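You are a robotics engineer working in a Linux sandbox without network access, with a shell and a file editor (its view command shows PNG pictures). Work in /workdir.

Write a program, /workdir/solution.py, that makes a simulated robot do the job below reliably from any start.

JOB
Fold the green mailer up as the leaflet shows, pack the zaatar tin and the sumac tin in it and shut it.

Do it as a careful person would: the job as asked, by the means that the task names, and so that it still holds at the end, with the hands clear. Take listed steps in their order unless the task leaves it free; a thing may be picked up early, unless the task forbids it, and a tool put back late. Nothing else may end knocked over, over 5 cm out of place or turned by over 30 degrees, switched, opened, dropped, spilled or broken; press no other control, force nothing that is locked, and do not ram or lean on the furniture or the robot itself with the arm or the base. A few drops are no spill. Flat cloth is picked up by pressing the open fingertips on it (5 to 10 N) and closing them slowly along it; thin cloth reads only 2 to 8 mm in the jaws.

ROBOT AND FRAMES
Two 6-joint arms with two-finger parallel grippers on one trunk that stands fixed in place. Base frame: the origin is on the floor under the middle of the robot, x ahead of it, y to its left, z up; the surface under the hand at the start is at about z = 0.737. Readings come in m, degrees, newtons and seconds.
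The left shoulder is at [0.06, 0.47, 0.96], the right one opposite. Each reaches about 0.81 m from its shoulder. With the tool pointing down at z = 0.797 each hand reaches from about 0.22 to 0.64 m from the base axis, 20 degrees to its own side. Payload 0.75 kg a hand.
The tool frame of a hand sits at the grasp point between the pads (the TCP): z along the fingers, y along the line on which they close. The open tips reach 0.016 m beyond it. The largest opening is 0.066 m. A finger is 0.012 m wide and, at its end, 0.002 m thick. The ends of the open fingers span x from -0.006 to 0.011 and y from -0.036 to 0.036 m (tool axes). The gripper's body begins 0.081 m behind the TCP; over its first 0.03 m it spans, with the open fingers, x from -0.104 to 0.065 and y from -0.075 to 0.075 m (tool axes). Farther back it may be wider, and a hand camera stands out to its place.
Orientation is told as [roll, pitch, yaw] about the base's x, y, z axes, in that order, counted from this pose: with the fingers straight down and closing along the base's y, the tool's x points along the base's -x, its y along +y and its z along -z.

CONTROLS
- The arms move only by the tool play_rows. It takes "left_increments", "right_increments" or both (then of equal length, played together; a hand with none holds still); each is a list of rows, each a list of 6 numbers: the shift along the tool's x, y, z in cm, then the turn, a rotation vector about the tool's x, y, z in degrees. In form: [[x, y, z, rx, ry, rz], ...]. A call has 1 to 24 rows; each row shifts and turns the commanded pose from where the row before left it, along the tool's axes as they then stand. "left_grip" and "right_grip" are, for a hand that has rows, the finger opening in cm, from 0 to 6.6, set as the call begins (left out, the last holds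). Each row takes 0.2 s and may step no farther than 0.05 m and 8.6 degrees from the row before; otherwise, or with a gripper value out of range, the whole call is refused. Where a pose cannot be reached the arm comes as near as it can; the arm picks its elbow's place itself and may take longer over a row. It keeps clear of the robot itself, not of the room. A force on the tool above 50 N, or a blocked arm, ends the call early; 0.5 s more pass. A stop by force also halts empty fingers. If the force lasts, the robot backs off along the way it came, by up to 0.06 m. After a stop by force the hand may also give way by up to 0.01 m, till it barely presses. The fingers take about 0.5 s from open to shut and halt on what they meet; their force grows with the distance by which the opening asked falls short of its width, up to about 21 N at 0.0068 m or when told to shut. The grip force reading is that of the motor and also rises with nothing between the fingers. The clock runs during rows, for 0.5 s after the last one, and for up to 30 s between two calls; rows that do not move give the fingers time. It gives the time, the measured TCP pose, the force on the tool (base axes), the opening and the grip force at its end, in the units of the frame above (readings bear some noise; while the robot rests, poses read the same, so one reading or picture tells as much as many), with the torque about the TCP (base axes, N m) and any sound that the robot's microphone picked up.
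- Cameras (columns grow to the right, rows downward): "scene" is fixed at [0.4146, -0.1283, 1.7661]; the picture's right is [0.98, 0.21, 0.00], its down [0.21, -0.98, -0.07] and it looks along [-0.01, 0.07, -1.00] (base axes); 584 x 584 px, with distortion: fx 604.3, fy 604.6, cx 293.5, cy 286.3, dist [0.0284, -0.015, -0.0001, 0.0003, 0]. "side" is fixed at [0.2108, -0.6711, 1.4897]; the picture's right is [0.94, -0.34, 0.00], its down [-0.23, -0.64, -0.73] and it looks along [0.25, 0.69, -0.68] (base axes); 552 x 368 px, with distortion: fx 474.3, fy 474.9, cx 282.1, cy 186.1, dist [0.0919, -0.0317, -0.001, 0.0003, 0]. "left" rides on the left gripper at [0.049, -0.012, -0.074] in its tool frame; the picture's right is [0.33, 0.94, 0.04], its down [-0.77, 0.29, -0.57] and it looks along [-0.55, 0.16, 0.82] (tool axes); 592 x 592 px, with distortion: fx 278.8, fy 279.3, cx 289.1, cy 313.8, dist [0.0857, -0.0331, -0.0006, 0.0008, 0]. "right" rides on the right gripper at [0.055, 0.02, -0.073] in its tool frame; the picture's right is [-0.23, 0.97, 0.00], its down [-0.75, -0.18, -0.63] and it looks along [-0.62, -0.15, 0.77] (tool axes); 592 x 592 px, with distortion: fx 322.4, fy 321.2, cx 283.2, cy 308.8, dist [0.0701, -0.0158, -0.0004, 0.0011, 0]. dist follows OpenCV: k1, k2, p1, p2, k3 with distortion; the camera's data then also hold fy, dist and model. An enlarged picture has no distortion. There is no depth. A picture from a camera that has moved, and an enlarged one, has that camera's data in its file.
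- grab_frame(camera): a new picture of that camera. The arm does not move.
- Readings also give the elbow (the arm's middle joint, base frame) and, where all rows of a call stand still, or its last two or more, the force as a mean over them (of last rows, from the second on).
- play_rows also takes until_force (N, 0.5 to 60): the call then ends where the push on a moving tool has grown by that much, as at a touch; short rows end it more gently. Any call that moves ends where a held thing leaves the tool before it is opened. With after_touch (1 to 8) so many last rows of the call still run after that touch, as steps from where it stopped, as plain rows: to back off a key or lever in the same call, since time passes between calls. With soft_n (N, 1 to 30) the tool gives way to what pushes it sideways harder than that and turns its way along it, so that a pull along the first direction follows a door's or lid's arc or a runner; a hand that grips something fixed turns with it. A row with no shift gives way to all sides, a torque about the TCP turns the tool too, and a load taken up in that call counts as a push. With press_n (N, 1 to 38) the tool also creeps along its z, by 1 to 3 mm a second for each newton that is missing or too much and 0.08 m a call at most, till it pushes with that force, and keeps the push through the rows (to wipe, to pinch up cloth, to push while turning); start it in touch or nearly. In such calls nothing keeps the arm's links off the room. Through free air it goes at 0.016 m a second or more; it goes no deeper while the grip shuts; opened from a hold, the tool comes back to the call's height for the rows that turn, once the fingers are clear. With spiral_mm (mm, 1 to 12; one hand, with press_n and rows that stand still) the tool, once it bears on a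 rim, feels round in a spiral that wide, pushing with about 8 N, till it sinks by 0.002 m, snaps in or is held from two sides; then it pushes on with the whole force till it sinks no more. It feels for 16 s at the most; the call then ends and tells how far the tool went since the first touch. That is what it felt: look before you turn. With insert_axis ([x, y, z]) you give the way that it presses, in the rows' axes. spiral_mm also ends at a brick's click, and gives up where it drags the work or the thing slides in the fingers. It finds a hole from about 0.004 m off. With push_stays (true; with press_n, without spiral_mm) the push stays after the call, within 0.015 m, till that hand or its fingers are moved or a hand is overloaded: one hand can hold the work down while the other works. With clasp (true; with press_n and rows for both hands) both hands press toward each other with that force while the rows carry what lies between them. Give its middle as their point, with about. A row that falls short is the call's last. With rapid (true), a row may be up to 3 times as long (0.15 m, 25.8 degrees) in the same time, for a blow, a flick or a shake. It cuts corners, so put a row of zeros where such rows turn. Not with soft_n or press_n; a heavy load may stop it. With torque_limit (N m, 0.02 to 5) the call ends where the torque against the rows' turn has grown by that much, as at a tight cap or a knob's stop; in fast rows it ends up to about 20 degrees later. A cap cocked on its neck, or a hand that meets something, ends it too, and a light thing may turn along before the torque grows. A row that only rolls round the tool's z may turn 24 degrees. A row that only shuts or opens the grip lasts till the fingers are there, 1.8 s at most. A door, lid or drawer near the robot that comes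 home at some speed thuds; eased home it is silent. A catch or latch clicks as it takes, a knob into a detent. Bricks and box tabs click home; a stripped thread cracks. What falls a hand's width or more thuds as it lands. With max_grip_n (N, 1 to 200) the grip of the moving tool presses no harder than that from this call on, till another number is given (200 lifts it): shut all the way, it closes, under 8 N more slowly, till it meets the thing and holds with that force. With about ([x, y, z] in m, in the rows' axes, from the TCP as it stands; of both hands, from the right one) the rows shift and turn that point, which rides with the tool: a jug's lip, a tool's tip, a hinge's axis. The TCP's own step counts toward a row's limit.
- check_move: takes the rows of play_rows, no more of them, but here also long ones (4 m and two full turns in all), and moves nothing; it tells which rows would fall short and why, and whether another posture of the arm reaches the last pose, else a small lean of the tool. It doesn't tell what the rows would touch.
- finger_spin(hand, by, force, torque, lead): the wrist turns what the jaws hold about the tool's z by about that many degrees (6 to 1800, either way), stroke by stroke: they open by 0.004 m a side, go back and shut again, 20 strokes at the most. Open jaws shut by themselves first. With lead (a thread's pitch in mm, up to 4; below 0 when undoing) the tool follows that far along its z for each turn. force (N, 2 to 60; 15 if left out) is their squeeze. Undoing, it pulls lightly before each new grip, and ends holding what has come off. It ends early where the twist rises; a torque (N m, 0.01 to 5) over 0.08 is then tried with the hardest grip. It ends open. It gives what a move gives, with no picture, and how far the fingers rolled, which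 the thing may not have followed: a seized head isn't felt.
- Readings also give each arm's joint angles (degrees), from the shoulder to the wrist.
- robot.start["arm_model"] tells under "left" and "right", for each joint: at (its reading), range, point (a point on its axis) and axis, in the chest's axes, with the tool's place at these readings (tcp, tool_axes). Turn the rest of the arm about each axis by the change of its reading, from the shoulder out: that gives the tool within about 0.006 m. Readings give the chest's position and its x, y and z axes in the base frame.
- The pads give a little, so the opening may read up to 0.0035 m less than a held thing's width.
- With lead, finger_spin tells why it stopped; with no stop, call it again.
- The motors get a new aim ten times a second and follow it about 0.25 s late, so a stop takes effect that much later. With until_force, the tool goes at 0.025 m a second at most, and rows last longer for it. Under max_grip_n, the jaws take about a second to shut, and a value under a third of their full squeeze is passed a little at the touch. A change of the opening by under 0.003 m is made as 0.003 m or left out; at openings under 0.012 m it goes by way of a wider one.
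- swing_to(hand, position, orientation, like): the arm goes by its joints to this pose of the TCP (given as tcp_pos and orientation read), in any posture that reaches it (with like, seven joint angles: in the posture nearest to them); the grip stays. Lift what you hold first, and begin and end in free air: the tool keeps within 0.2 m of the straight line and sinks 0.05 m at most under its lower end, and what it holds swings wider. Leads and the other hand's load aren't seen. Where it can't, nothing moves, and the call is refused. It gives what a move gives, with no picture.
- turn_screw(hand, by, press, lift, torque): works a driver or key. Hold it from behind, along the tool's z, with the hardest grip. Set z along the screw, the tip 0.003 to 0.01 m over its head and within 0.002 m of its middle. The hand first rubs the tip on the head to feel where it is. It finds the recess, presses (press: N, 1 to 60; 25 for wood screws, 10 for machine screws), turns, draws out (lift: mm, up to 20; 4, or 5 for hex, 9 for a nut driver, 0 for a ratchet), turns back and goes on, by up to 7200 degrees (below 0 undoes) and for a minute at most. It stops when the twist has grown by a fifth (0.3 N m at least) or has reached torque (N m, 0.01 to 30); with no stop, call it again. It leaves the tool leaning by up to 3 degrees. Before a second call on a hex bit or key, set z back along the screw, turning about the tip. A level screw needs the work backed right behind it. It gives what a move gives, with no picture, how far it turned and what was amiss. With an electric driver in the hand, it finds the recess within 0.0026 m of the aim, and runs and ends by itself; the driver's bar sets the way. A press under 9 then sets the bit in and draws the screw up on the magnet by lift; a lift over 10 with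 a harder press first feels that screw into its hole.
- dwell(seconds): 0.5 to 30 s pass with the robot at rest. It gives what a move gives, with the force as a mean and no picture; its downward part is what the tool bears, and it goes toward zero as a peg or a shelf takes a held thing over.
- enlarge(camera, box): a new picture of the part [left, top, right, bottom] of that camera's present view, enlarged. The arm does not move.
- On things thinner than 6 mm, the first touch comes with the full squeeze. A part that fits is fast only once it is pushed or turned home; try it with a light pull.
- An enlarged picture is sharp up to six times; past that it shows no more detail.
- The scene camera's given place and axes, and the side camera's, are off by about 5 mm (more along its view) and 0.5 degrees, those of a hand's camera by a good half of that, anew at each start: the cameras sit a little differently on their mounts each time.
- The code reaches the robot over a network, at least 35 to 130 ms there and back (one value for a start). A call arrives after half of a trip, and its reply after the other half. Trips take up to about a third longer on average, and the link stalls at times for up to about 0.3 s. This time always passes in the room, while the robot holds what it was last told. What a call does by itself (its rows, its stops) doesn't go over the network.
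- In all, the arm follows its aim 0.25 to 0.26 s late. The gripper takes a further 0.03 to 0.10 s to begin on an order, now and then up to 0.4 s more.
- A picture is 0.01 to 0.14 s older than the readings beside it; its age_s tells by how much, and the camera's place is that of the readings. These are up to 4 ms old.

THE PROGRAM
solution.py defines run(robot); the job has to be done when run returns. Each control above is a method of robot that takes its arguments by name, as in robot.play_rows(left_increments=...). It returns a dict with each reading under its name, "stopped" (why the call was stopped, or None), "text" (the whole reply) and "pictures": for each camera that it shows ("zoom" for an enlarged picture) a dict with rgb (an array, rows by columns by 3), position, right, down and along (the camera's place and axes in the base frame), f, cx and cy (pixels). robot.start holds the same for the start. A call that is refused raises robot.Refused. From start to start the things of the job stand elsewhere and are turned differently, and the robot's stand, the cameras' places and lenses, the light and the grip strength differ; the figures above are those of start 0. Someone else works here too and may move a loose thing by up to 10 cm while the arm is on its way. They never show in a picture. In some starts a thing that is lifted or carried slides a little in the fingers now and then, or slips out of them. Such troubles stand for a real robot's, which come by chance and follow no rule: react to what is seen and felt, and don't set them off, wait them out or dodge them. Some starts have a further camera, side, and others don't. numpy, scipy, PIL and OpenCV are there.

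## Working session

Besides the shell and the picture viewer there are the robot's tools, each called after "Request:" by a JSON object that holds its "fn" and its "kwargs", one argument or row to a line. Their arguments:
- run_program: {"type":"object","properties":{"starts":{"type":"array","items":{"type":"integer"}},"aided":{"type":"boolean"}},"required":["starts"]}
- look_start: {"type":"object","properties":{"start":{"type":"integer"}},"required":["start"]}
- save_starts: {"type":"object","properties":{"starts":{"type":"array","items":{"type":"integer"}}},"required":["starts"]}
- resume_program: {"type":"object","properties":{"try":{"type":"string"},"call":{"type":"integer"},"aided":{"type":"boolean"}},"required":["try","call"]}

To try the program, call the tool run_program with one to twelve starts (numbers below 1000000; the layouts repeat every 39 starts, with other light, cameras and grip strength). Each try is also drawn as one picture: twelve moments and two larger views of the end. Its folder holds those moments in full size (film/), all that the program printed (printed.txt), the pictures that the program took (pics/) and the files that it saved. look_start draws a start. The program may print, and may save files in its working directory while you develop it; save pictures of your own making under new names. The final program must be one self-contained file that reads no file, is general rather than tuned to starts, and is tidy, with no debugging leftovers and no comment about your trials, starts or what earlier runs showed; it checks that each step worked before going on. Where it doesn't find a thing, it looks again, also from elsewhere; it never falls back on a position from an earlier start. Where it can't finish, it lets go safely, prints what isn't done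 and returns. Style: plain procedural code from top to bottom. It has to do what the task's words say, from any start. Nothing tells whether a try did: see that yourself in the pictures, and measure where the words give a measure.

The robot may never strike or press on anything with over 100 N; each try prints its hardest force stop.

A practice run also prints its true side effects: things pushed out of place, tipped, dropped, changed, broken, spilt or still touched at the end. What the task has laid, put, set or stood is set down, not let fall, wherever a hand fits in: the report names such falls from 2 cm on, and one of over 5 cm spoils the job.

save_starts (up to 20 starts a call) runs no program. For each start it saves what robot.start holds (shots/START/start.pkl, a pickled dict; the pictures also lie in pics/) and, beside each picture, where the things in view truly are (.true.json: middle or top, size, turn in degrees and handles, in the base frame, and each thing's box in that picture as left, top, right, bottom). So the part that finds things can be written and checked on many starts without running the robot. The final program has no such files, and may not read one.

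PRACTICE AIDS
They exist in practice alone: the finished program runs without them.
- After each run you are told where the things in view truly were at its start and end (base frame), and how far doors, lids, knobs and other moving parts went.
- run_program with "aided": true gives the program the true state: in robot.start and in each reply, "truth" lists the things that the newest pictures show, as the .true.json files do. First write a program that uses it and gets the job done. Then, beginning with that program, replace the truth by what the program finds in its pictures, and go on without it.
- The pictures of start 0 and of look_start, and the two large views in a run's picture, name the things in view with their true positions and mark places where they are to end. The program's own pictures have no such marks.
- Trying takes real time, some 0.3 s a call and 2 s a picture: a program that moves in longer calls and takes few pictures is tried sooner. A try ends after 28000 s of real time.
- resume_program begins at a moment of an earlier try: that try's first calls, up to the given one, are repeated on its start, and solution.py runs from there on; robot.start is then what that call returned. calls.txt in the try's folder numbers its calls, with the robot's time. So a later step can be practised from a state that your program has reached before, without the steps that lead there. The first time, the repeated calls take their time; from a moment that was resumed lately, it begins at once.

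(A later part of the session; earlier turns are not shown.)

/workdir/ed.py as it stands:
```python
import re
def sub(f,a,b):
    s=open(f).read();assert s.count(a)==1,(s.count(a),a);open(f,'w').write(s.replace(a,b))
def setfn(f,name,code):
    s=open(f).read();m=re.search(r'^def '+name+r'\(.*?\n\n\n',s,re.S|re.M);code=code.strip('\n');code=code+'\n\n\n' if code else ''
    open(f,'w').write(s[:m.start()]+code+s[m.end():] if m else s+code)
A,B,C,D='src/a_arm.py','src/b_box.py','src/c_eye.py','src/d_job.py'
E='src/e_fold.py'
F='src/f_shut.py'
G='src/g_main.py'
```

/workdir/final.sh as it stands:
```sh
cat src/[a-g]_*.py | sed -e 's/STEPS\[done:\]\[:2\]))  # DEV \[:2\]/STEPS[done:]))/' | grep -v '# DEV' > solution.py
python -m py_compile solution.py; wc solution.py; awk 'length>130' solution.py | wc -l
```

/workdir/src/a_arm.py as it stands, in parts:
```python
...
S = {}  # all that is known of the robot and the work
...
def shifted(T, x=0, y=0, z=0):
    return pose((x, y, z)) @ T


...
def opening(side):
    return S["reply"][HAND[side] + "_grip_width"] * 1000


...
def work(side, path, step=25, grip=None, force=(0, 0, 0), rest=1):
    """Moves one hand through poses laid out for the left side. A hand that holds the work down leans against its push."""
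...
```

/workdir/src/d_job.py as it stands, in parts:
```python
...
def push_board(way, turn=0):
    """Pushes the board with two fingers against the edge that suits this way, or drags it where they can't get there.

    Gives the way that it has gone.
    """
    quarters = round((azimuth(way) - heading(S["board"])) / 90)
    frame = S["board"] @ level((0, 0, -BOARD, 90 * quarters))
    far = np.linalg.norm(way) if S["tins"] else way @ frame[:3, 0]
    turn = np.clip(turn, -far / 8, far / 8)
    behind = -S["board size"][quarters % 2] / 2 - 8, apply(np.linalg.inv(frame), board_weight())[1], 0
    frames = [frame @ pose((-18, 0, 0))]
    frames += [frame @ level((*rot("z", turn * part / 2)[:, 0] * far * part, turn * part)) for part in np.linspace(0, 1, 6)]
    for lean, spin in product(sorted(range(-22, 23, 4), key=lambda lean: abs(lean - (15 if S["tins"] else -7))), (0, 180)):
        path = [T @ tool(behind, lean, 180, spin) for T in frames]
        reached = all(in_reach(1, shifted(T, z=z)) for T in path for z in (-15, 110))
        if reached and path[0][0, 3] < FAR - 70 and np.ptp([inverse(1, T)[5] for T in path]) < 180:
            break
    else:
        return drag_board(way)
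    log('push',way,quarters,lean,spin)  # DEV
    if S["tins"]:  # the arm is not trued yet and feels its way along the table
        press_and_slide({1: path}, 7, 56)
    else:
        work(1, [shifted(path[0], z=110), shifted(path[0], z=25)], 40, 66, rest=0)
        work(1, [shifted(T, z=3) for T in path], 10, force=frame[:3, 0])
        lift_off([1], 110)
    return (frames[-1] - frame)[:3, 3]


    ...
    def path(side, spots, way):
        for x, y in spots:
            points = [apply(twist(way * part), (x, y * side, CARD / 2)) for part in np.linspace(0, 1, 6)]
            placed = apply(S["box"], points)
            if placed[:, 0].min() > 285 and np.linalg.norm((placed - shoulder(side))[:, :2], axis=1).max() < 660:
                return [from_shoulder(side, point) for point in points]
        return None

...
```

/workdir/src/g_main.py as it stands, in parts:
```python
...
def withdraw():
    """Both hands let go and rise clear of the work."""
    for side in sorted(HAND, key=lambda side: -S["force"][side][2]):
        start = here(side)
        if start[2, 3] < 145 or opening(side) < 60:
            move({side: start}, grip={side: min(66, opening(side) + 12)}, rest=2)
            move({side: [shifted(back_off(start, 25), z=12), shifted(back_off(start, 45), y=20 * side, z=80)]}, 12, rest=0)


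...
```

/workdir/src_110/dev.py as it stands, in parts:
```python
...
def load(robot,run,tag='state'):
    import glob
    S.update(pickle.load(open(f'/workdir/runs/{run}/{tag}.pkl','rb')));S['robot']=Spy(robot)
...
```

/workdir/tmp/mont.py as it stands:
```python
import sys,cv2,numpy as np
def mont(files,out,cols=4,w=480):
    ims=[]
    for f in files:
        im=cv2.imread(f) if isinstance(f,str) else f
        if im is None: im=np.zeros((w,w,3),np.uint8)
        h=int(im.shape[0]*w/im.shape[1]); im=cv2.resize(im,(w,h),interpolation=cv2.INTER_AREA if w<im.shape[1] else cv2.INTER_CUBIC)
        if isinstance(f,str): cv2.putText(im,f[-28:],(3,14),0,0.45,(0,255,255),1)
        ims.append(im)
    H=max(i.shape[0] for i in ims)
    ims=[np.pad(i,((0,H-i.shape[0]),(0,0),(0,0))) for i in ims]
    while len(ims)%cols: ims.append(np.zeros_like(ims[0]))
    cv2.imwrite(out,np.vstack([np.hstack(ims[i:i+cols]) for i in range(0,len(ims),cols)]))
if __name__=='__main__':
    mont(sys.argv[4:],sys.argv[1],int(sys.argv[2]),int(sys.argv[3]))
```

```bash
cd /workdir && cp solution.py solution_110.py; ls runs/110_start223 runs/110_start223/film; grep -n -i "block\|stop" runs/110_start223/calls.txt | head; sed -n 1,5p runs/110_start223/calls.txt | cut -c1-250; python -c "
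from PIL import Image
print(Image.open('runs/110_start223/film.png').size)"
```

```text
runs/110_start223:
calls.txt
film
film.png
pics
printed.txt
solution.py

runs/110_start223/film:
00_0s.png
01_30s.png
02_73s.png
03_135s.png
04_206s.png
05_319s.png
06_444s.png
07_552s.png
08_684s.png
09_943s.png
10_1170s.png
11_1280s.png
1 0.2 s check_move
2 2.9 s play_rows
3 3.7 s swing_to
4 4.6 s swing_to
5 4.7 s grab_frame
(1280, 1000)
```

View /workdir/runs/110_start223/film.png

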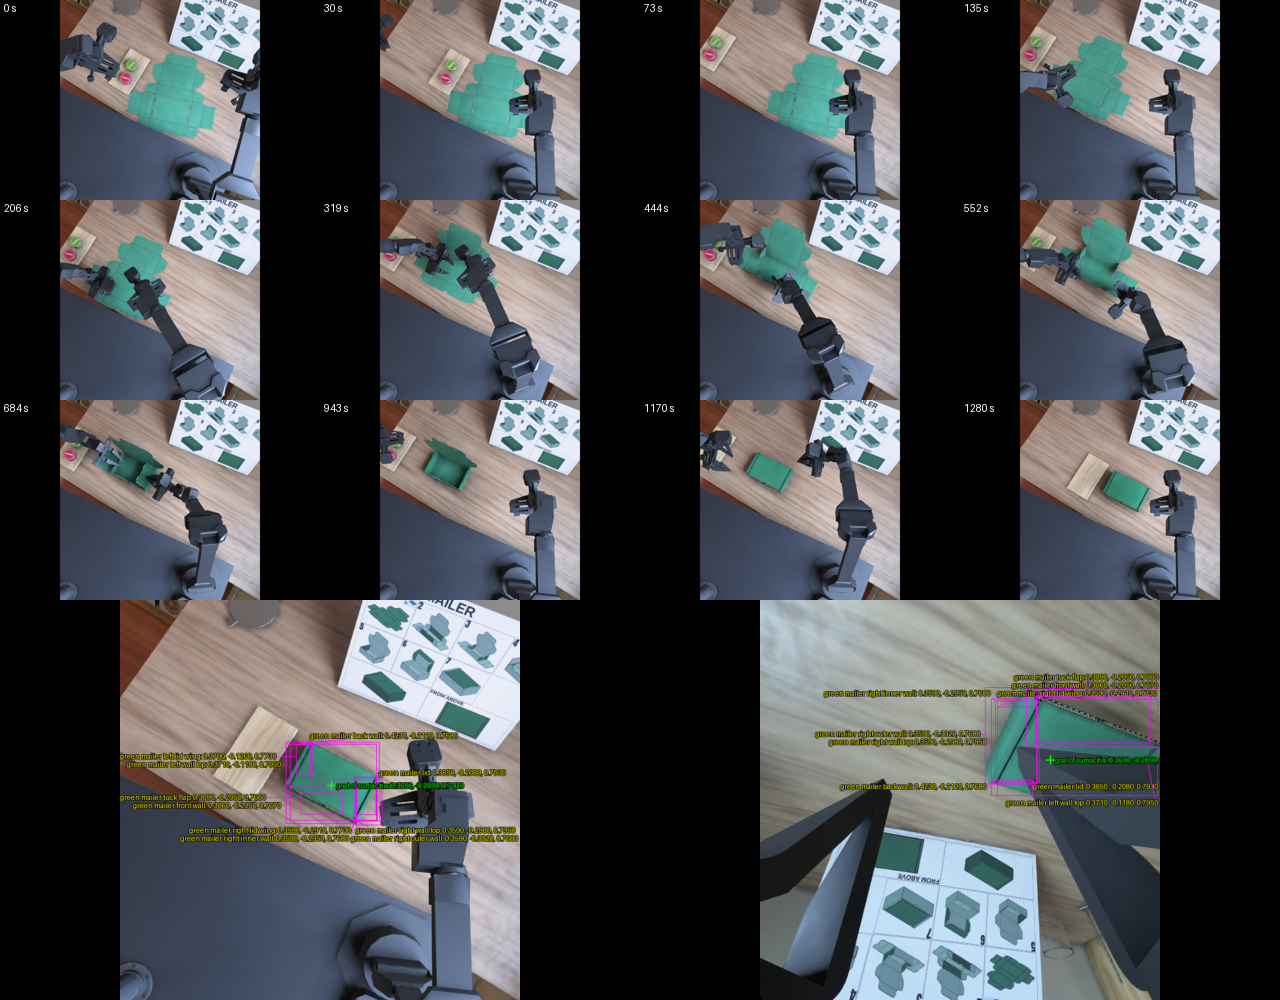

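```bash
cd /workdir; cmp solution.py solution_110.py && echo same; python tmp/mont.py tmp/ends.png 4 400 runs/110_*/film/11_*.png; python - <<'EOF'
import re
for s in (223,217):
    L=[l.split() for l in open(f'/workdir/runs/110_start{s}/calls.txt')]
    print(s,[(l[0],l[1]) for l in L if l[3]=='swing_to'],[l for l in L if len(l)>4][:5])
EOF
ls runs/110_start223/pics | head -5; ls runs/110_start223/pics | wc -l
```

```text
same
223 [('3', '3.7'), ('4', '4.6'), ('779', '902.3'), ('799', '925.6'), ('1019', '1229.6')] []
217 [('3', '3.6'), ('4', '4.3'), ('775', '883.9'), ('798', '909.8')] []
000_left.json
000_left.png
000_right.json
000_right.png
000_scene.json
212
```

View /workdir/tmp/ends.png

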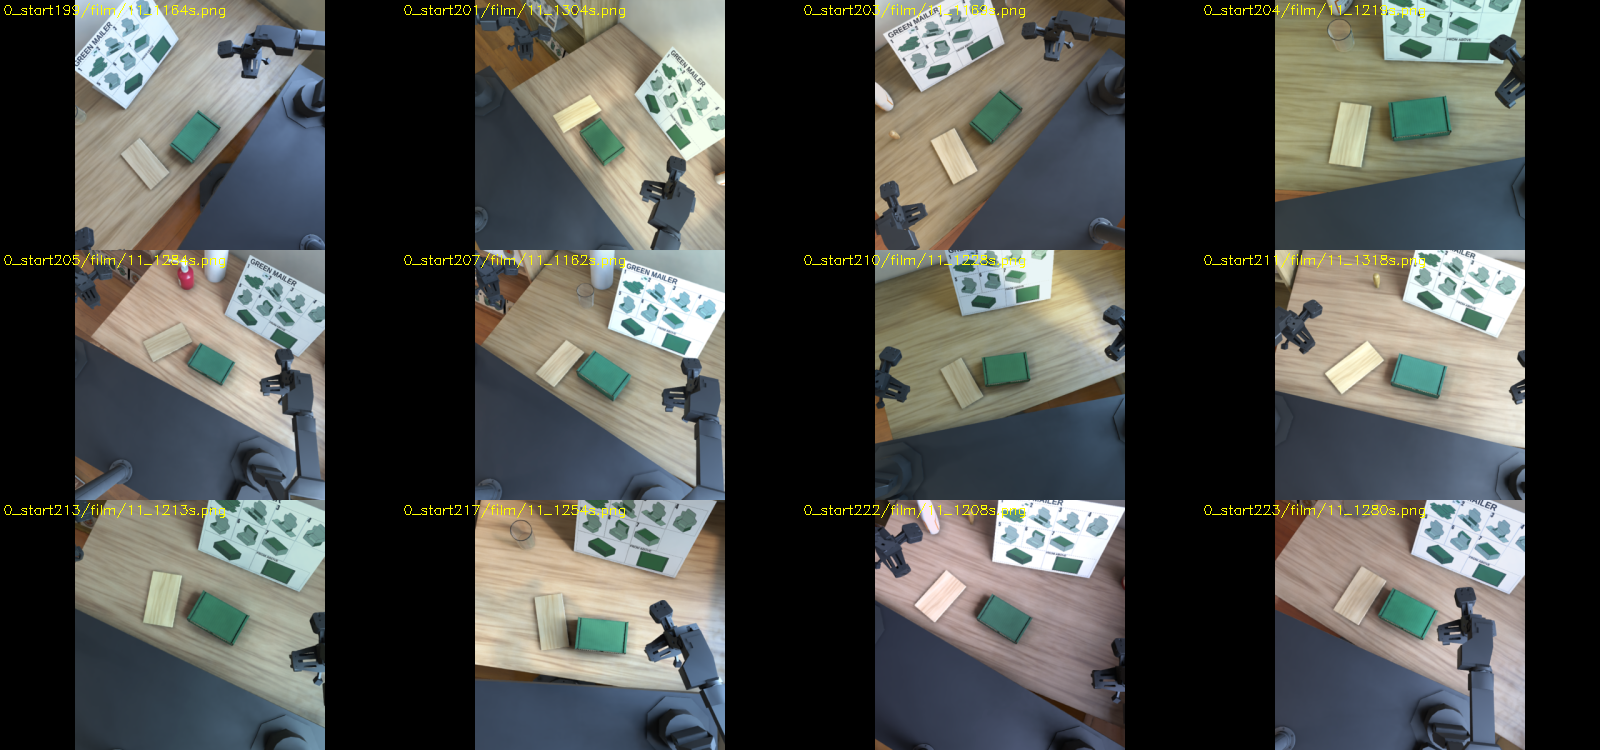

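```bash
cd /workdir && sed -n '980,1033p' runs/110_start223/calls.txt | grep -v check_move | tr '\n' ';'; ls runs/110_start223/pics/*.png | tail -8; python tmp/mont.py tmp/m.png 3 480 $(ls runs/110_start223/pics/*.png | tail -6)
```

```text
980 1151.7 s play_rows;982 1154.2 s play_rows;984 1156.6 s play_rows;986 1161.1 s play_rows;987 1161.2 s grab_frame;989 1164.8 s play_rows;990 1165.0 s grab_frame;992 1173.9 s play_rows;994 1179.5 s play_rows;996 1181.0 s play_rows;998 1186.6 s play_rows;1000 1189.3 s play_rows;1002 1191.5 s play_rows;1004 1196.5 s play_rows;1006 1198.6 s play_rows;1007 1198.7 s grab_frame;1009 1201.3 s play_rows;1011 1202.4 s play_rows;1012 1202.5 s grab_frame;1014 1222.8 s play_rows;1016 1226.0 s play_rows;1018 1228.7 s play_rows;1019 1229.6 s swing_to;1020 1229.7 s grab_frame;1022 1249.0 s play_rows;1024 1254.6 s play_rows;1026 1257.7 s play_rows;1028 1259.9 s play_rows;1030 1263.3 s play_rows;1031 1263.4 s grab_frame;1033 1280.1 s play_rows;runs/110_start223/pics/906_left.png
runs/110_start223/pics/909_left.png
runs/110_start223/pics/935_left.png
runs/110_start223/pics/938_left.png
runs/110_start223/pics/941_right.png
runs/110_start223/pics/944_left.png
runs/110_start223/pics/986_right.png
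runs/110_start223/pics/989_right.png
```

View /workdir/tmp/m.png

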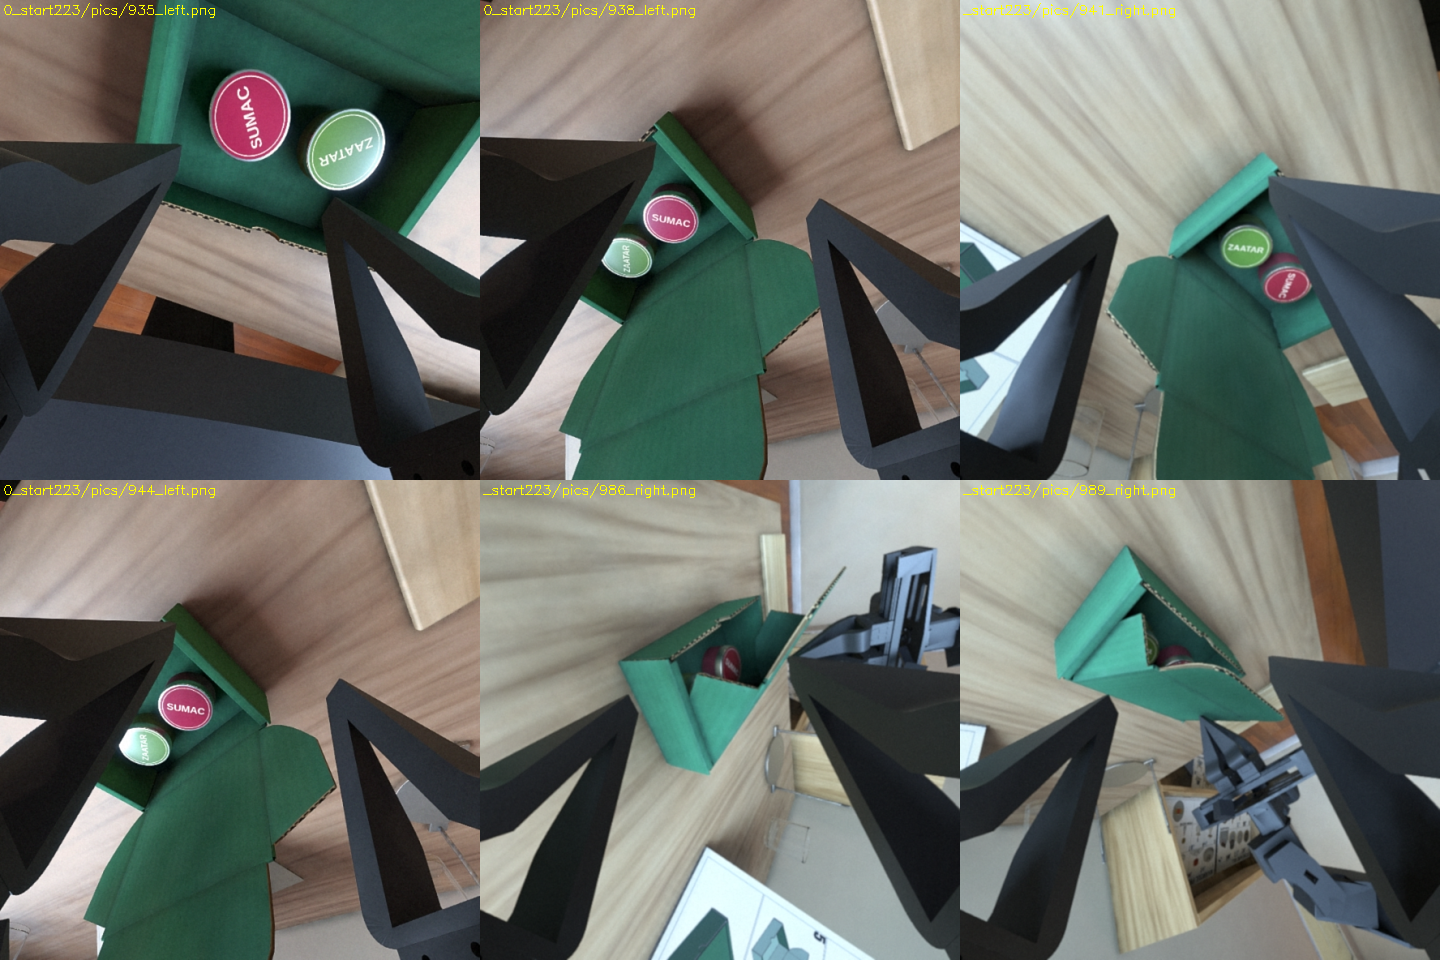

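```bash
cd /workdir && cat > solution.py <<'EOF'
def run(robot):
    print(robot.start["text"])
    for c in ("scene", "side", "left", "right"):
        try:
            robot.grab_frame(camera=c)
        except Exception as e:
            print(c, e)
EOF
```

```text
(no output)
```

Request:
{"fn": "resume_program", "kwargs": {
  "try": "110_start223",
  "call": 1014
}}

```text
start 223: the program ran to its end; ended at 1223 s after 4 calls; force stops 0; side effects: tin board was pushed out of place; picture: runs/111_start223/film.png
truly, at the start (base frame, m): green mailer middle [0.297, -0.265, 0.74], turned -78.0 degrees; zaatar tin middle [0.413, -0.004, 0.763], turned 159.0 degrees; green mailer inside top [0.301, -0.264, 0.741], turned -78.0 degrees; sumac tin middle [0.344, -0.005, 0.763], turned 97.0 degrees; narrow beech board middle [0.387, 0.0, 0.743], turned -97.0 degrees; green mailer right inner wall middle [0.335, -0.443, 0.74], turned to 0.0 degrees (shut 90.0, open 0.0); green mailer right back ear middle [0.404, -0.361, 0.74], turned to 0.0 degrees (shut 90.0, open 0.0); green mailer right wall top middle [0.328, -0.413, 0.74], turned to 0.0 degrees (shut 90.0, open 0.0); green mailer left inner wall middle [0.259, -0.087, 0.74], turned to 0.0 degrees (shut 90.0, open 0.0); green mailer right outer wall middle [0.322, -0.383, 0.74], turned to -0.0 degrees (shut 90.0, open 0.0); green mailer left wall top middle [0.266, -0.116, 0.74], turned to 0.0 degrees (shut 90.0, open 0.0); green mailer right lid wing middle [0.487, -0.329, 0.74], turned to 0.0 degrees (shut 90.0, open 0.0); green mailer left back ear middle [0.357, -0.134, 0.74], turned to 0.0 degrees (shut 90.0, open 0.0); green mailer left outer wall middle [0.272, -0.146,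 0.74], turned to -0.0 degrees (shut 90.0, open 0.0); green mailer right front ear middle [0.238, -0.396, 0.74], turned to -0.0 degrees (shut 90.0, open 0.0); green mailer back wall middle [0.382, -0.247, 0.74], turned to -0.0 degrees (shut 90.0, open 0.0)
truly, at the end (base frame, m): narrow beech board middle [0.384, 0.299, 0.743], turned -97.0 degrees; green mailer right wall top middle [0.359, -0.298, 0.795], turned to 85.2 degrees (shut 90.0, open 0.0); green mailer right lid wing middle [0.359, -0.291, 0.773], turned to 88.8 degrees (shut 90.0, open 0.0); green mailer right outer wall middle [0.359, -0.302, 0.768], turned to 89.5 degrees (shut 90.0, open 0.0); green mailer right inner wall middle [0.359, -0.295, 0.768], turned to 94.1 degrees (shut 90.0, open 0.0); green mailer lid middle [0.365, -0.208, 0.793], turned to 91.0 degrees (shut 90.0, open 0.0); green mailer front wall middle [0.306, -0.205, 0.767], turned to 89.3 degrees (shut 90.0, open 0.0); green mailer tuck flap middle [0.309, -0.205, 0.766], turned to 88.5 degrees (shut 90.0, open 0.0); green mailer back wall middle [0.423, -0.212, 0.768], turned to 91.2 degrees (shut 90.0, open 0.0); green mailer left wall top middle [0.371, -0.118, 0.795], turned to 91.6 degrees (shut 90.0, open 0.0); green mailer left lid wing middle [0.37, -0.126, 0.773], turned to 88.8 degrees (shut 90.0, open 0.0); green mailer left inner wall middle [0.37, -0.122, 0.768], turned to 87.7 degrees (shut 90.0, open 0.0); green mailer left front ear middle [0.337, -0.116, 0.766], turned to 89.5 degrees (shut 90.0, open 0.0); green mailer left outer wall middle [0.371, -0.115, 0.768], turned to 89.5 degrees (shut 90.0, open 0.0); lunch carrier frame middle [0.715, 0.166, 0.823], turned 151.0 degrees; mailer leaflet middle [0.698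, -0.328, 0.871], turned -89.0 degrees
truly, parts that move: green mailer right inner wall turns from 90 (shut) to 0 (open) degrees: 0 at the start, 0 to 110.9 on the way, 94.1 at the end; green mailer right back ear turns from 90 (shut) to 0 (open) degrees: 0 at the start, -1.3 to 164.3 on the way, 89.5 at the end; green mailer right wall top turns from 90 (shut) to 0 (open) degrees: 0 at the start, -0.2 to 91.4 on the way, 85.2 at the end; green mailer left inner wall turns from 90 (shut) to 0 (open) degrees: 0 at the start, 0 to 109.8 on the way, 87.7 at the end; green mailer right outer wall turns from 90 (shut) to 0 (open) degrees: -0 at the start, -0 to 91.6 on the way, 89.5 at the end; green mailer left wall top turns from 90 (shut) to 0 (open) degrees: 0 at the start, -0.3 to 93.1 on the way, 91.6 at the end; green mailer right lid wing turns from 90 (shut) to 0 (open) degrees: 0 at the start, -0.7 to 99.2 on the way, 88.8 at the end; green mailer left back ear turns from 90 (shut) to 0 (open) degrees: 0 at the start, -1.4 to 167.7 on the way, 89.5 at the end
t: 1222.8
left_tcp_pos: [0.3906, 0.3659, 0.7775]
left_orientation: [3.1, 5.2, -94.9]
left_wrist_force: [1.3, 0.1, 2.3]
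left_torque: [0.03, 0.19, 0.09]
left_grip_width: 0.0657
left_gripper_force: 0.1
left_joint angles: [20.9, 21.1, 0.0, 122.8, -10.3, 35.0, -65.8]
left_elbow: [0.2128, 0.412, 1.2181]
right_tcp_pos: [0.3325, -0.3818, 0.9768]
right_orientation: [0.1, 0.0, 32.1]
right_wrist_force: [1.2, 0.1, -4.1]
right_torque: [0.02, -0.22, 0.05]
right_grip_width: 0.0657
right_gripper_force: 0.0
right_joint angles: [17.9, -11.2, 0.0, 118.5, 0.1, 72.7, -14.3]
right_elbow: [0.0602, -0.4701, 1.2661]
left joints allow a turn about the tool's z of: [110.0, -240.0]
chest position: [0.0001, 0.0, 0.96]
chest axes: [[1.0, 0.0, 0.0], [0.0, 1.0, 0.0], [0.0, 0.0, 1.0]]
```

```bash
cd /workdir && cp solution_110.py solution.py; ls runs/111_start223/pics; python tmp/mont.py tmp/m.png 3 560 $(ls runs/111_start223/pics/*.png | tail -4)
```

```text
1077_scene.json
1077_scene.png
1078_side.json
1078_side.png
1079_left.json
1079_left.png
1080_right.json
1080_right.png
```

View /workdir/tmp/m.png

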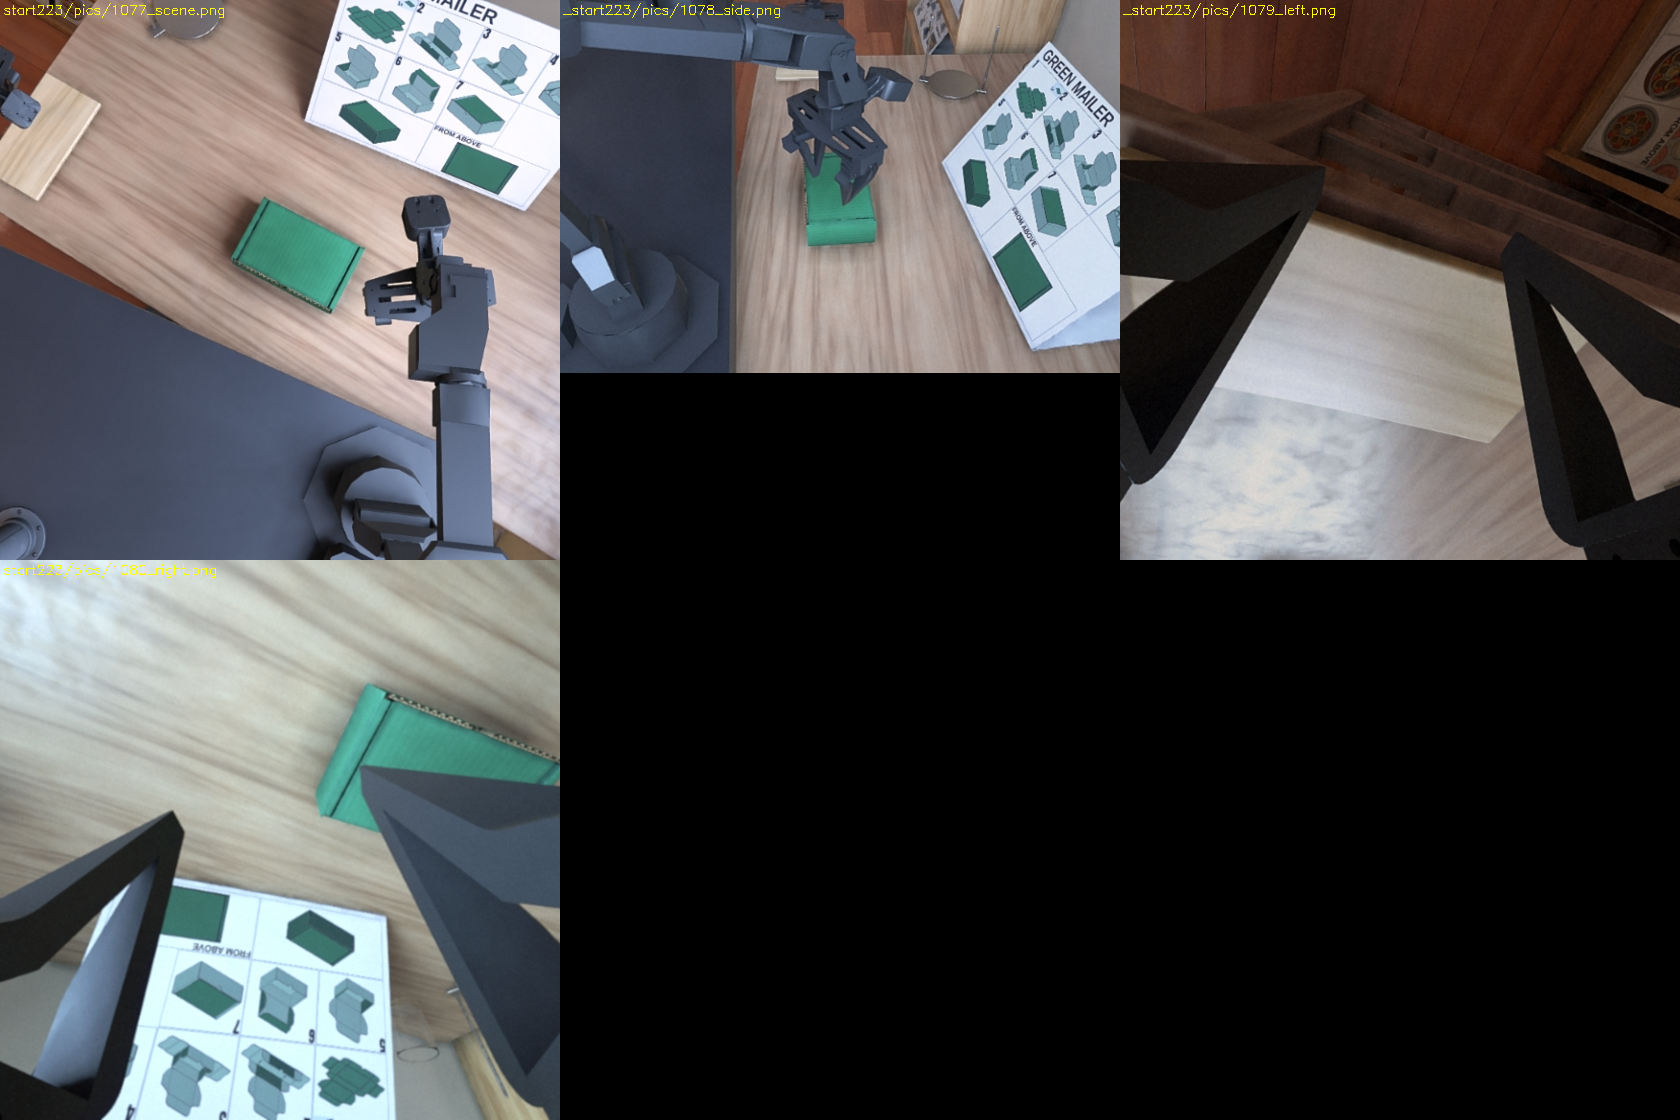

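```bash
cd /workdir && python - <<'EOF'
import json,glob,numpy as np
out=[]
for f in sorted(glob.glob('runs/110_start223/pics/*.json'))+glob.glob('shots/28/pics/000_s*e.json'):
    c=json.load(open(f))
    if 'position' not in c: continue
    R=np.c_[c['right'],c['down'],c['along']];p=(np.array([.39,.45,.84])-c['position'])@R
    if p[2]>0.05:
        u=p[:2]/p[2]*c['f']+(c['cx'],c['cy'])
        if (u>25).all() and (u<2*np.array([c['cx'],c['cy']])-25).all(): out.append(f[:-4]+'png');print(f,u.round(),round(p[2],2))
open('tmp/l.txt','w').write(' '.join(out[::max(1,len(out)//6)][:6]))
EOF
python tmp/mont.py tmp/m.png 3 560 $(cat tmp/l.txt)
```

```text
runs/110_start223/pics/1013_right.json [437. 119.] 0.54
runs/110_start223/pics/1016_right.json [416. 340.] 0.61
runs/110_start223/pics/199_left.json [251. 524.] 0.41
runs/110_start223/pics/211_right.json [494. 425.] 0.51
runs/110_start223/pics/215_right.json [286. 370.] 0.72
runs/110_start223/pics/218_right.json [ 50. 329.] 0.54
runs/110_start223/pics/225_right.json [ 89. 497.] 0.45
runs/110_start223/pics/986_right.json [437. 133.] 0.55
runs/110_start223/pics/989_right.json [405. 343.] 0.62
shots/28/pics/000_side.json [180.  73.] 1.38
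```

View /workdir/tmp/m.png

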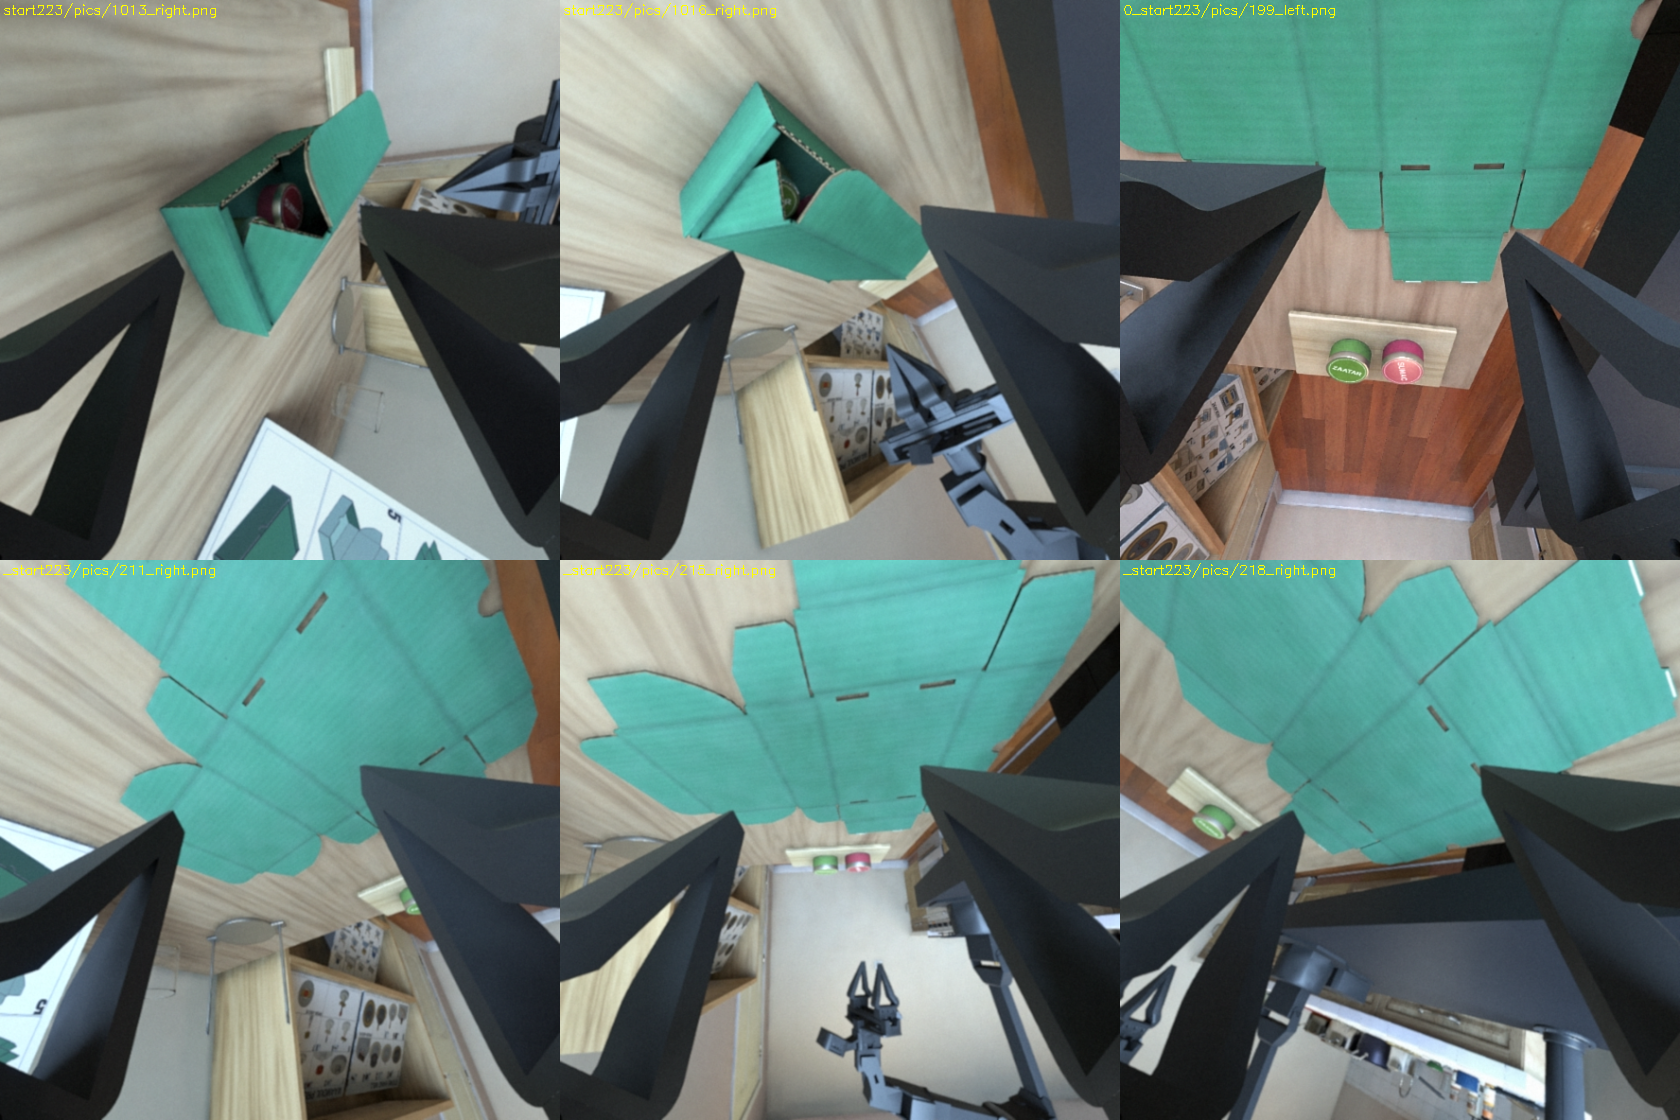

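```bash
cd /workdir && cat > solution.py <<'EOF'
def run(robot):
    print(*[l for l in robot.start["text"].split("\n") if not l.startswith(("right", "chest"))], sep="\n")
    for c in ("scene", "left"):
        robot.grab_frame(camera=c)
EOF
```

```text
(no output)
```

Request:
{"fn": "resume_program", "kwargs": {
  "try": "110_start223",
  "call": 1016
}}

```text
start 223: the program ran to its end; ended at 1226 s after 2 calls; force stops 0; side effects: tin board was pushed out of place; picture: runs/112_start223/film.png
truly, at the start (base frame, m): green mailer middle [0.297, -0.265, 0.74], turned -78.0 degrees; zaatar tin middle [0.413, -0.004, 0.763], turned 159.0 degrees; green mailer inside top [0.301, -0.264, 0.741], turned -78.0 degrees; sumac tin middle [0.344, -0.005, 0.763], turned 97.0 degrees; narrow beech board middle [0.387, 0.0, 0.743], turned -97.0 degrees; green mailer right inner wall middle [0.335, -0.443, 0.74], turned to 0.0 degrees (shut 90.0, open 0.0); green mailer right back ear middle [0.404, -0.361, 0.74], turned to 0.0 degrees (shut 90.0, open 0.0); green mailer right wall top middle [0.328, -0.413, 0.74], turned to 0.0 degrees (shut 90.0, open 0.0); green mailer left inner wall middle [0.259, -0.087, 0.74], turned to 0.0 degrees (shut 90.0, open 0.0); green mailer right outer wall middle [0.322, -0.383, 0.74], turned to -0.0 degrees (shut 90.0, open 0.0); green mailer left wall top middle [0.266, -0.116, 0.74], turned to 0.0 degrees (shut 90.0, open 0.0); green mailer right lid wing middle [0.487, -0.329, 0.74], turned to 0.0 degrees (shut 90.0, open 0.0); green mailer left back ear middle [0.357, -0.134, 0.74], turned to 0.0 degrees (shut 90.0, open 0.0); green mailer left outer wall middle [0.272, -0.146, 0.74], turned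 to -0.0 degrees (shut 90.0, open 0.0); green mailer right front ear middle [0.238, -0.396, 0.74], turned to -0.0 degrees (shut 90.0, open 0.0); green mailer back wall middle [0.382, -0.247, 0.74], turned to -0.0 degrees (shut 90.0, open 0.0)
truly, at the end (base frame, m): narrow beech board middle [0.387, 0.29, 0.743], turned -94.0 degrees; green mailer right wall top middle [0.359, -0.298, 0.795], turned to 85.2 degrees (shut 90.0, open 0.0); green mailer right lid wing middle [0.359, -0.291, 0.773], turned to 88.8 degrees (shut 90.0, open 0.0); green mailer right outer wall middle [0.359, -0.302, 0.768], turned to 89.5 degrees (shut 90.0, open 0.0); green mailer right inner wall middle [0.359, -0.295, 0.768], turned to 94.1 degrees (shut 90.0, open 0.0); green mailer lid middle [0.365, -0.208, 0.793], turned to 91.0 degrees (shut 90.0, open 0.0); green mailer front wall middle [0.306, -0.205, 0.767], turned to 89.3 degrees (shut 90.0, open 0.0); green mailer tuck flap middle [0.309, -0.205, 0.766], turned to 88.5 degrees (shut 90.0, open 0.0); green mailer back wall middle [0.423, -0.212, 0.768], turned to 91.2 degrees (shut 90.0, open 0.0); green mailer left wall top middle [0.371, -0.118, 0.795], turned to 91.6 degrees (shut 90.0, open 0.0); green mailer left lid wing middle [0.37, -0.126, 0.773], turned to 88.8 degrees (shut 90.0, open 0.0); green mailer left inner wall middle [0.37, -0.122, 0.768], turned to 87.7 degrees (shut 90.0, open 0.0); green mailer left front ear middle [0.337, -0.116, 0.766], turned to 89.5 degrees (shut 90.0, open 0.0); green mailer left outer wall middle [0.371, -0.115, 0.768], turned to 89.5 degrees (shut 90.0, open 0.0); lunch carrier frame middle [0.715, 0.166, 0.823], turned 151.0 degrees; mailer leaflet middle [0.698, -0.328, 0.871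], turned -89.0 degrees
truly, parts that move: green mailer right inner wall turns from 90 (shut) to 0 (open) degrees: 0 at the start, 0 to 94.1 on the way, 94.1 at the end; green mailer right back ear turns from 90 (shut) to 0 (open) degrees: 0 at the start, 0 to 0 on the way, 0 at the end; green mailer right wall top turns from 90 (shut) to 0 (open) degrees: 0 at the start, 0 to 85.2 on the way, 85.2 at the end; green mailer left inner wall turns from 90 (shut) to 0 (open) degrees: 0 at the start, 0 to 87.7 on the way, 87.7 at the end; green mailer right outer wall turns from 90 (shut) to 0 (open) degrees: -0 at the start, -0 to 89.5 on the way, 89.5 at the end; green mailer left wall top turns from 90 (shut) to 0 (open) degrees: 0 at the start, 0 to 91.6 on the way, 91.6 at the end; green mailer right lid wing turns from 90 (shut) to 0 (open) degrees: 0 at the start, 0 to 88.8 on the way, 88.8 at the end; green mailer left back ear turns from 90 (shut) to 0 (open) degrees: 0 at the start, 0 to 0 on the way, 0 at the end
t: 1226.0
left_tcp_pos: [0.3917, 0.3531, 0.7543]
left_orientation: [1.1, 7.1, -83.1]
left_wrist_force: [2.6, 0.0, -0.6]
left_torque: [0.12, 0.2, 0.07]
left_grip_width: 0.0657
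left_gripper_force: 0.1
left_joint angles: [23.2, 27.1, 0.0, 118.3, -11.0, 37.7, -51.1]
left_elbow: [0.2348, 0.395, 1.2001]
left joints allow a turn about the tool's z of: [120.0, -220.0]
stops so far: 1
stopped in row 12 (left hand): the arm was blocked (hand on something outside); the commanded pose is now the measured one
```

```bash
cd /workdir && cp solution_110.py solution.py; python tmp/mont.py tmp/m.png 2 560 runs/112_start223/pics/*.png
```

```text
(no output)
```

View /workdir/tmp/m.png

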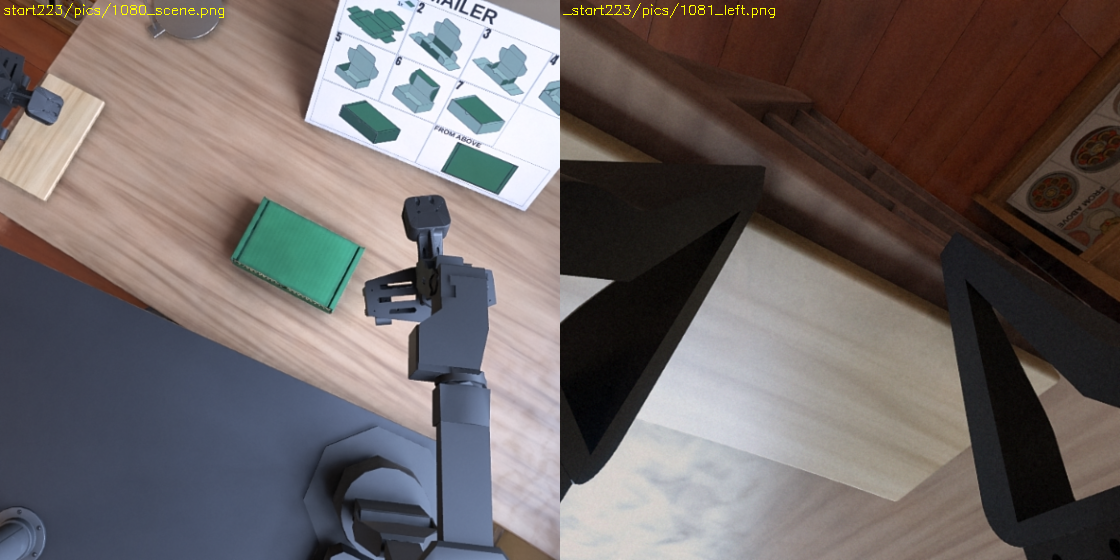

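```bash
cd /workdir && cat > tmp/e.py <<'EOF'
from ed import *
sub(D,'''    else:
        work(1, [shifted(path[0], z=110), shifted(path[0], z=25)], 40, 66, rest=0)
        work(1, [shifted(T, z=3) for T in path], 10, force=frame[:3, 0])
''','''    else:  # the tips begin high, as they may have to pass the table's rim
        work(1, [shifted(path[0], z=110), shifted(path[0], z=25)], 40, 66, rest=0)
        work(1, [shifted(T, z=z) for T, z in zip(path, (6, 6, 5, 4, 3, 3, 3))], 10, force=frame[:3, 0])
''')
sub(G,'''        if start[2, 3] < 145 or opening(side) < 60:''','''        if (S["box"] @ start)[2, 3] < S["table"] + 146 or opening(side) < 60:''')
EOF
PYTHONPATH=. python tmp/e.py; sh final.sh; diff solution.py solution_110.py; cp solution.py solution_113.py; rm -rf src_113; cp -r src src_113
```

```text
 1818 11583 86640 solution.py
0
969c969
<     else:  # the tips begin high, as they may have to pass the table's rim
---
>     else:
971c971
<         work(1, [shifted(T, z=z) for T, z in zip(path, (6, 6, 5, 4, 3, 3, 3))], 10, force=frame[:3, 0])
---
>         work(1, [shifted(T, z=3) for T in path], 10, force=frame[:3, 0])
1763c1763
<         if (S["box"] @ start)[2, 3] < S["table"] + 146 or opening(side) < 60:
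---
>         if start[2, 3] < 145 or opening(side) < 60:
```

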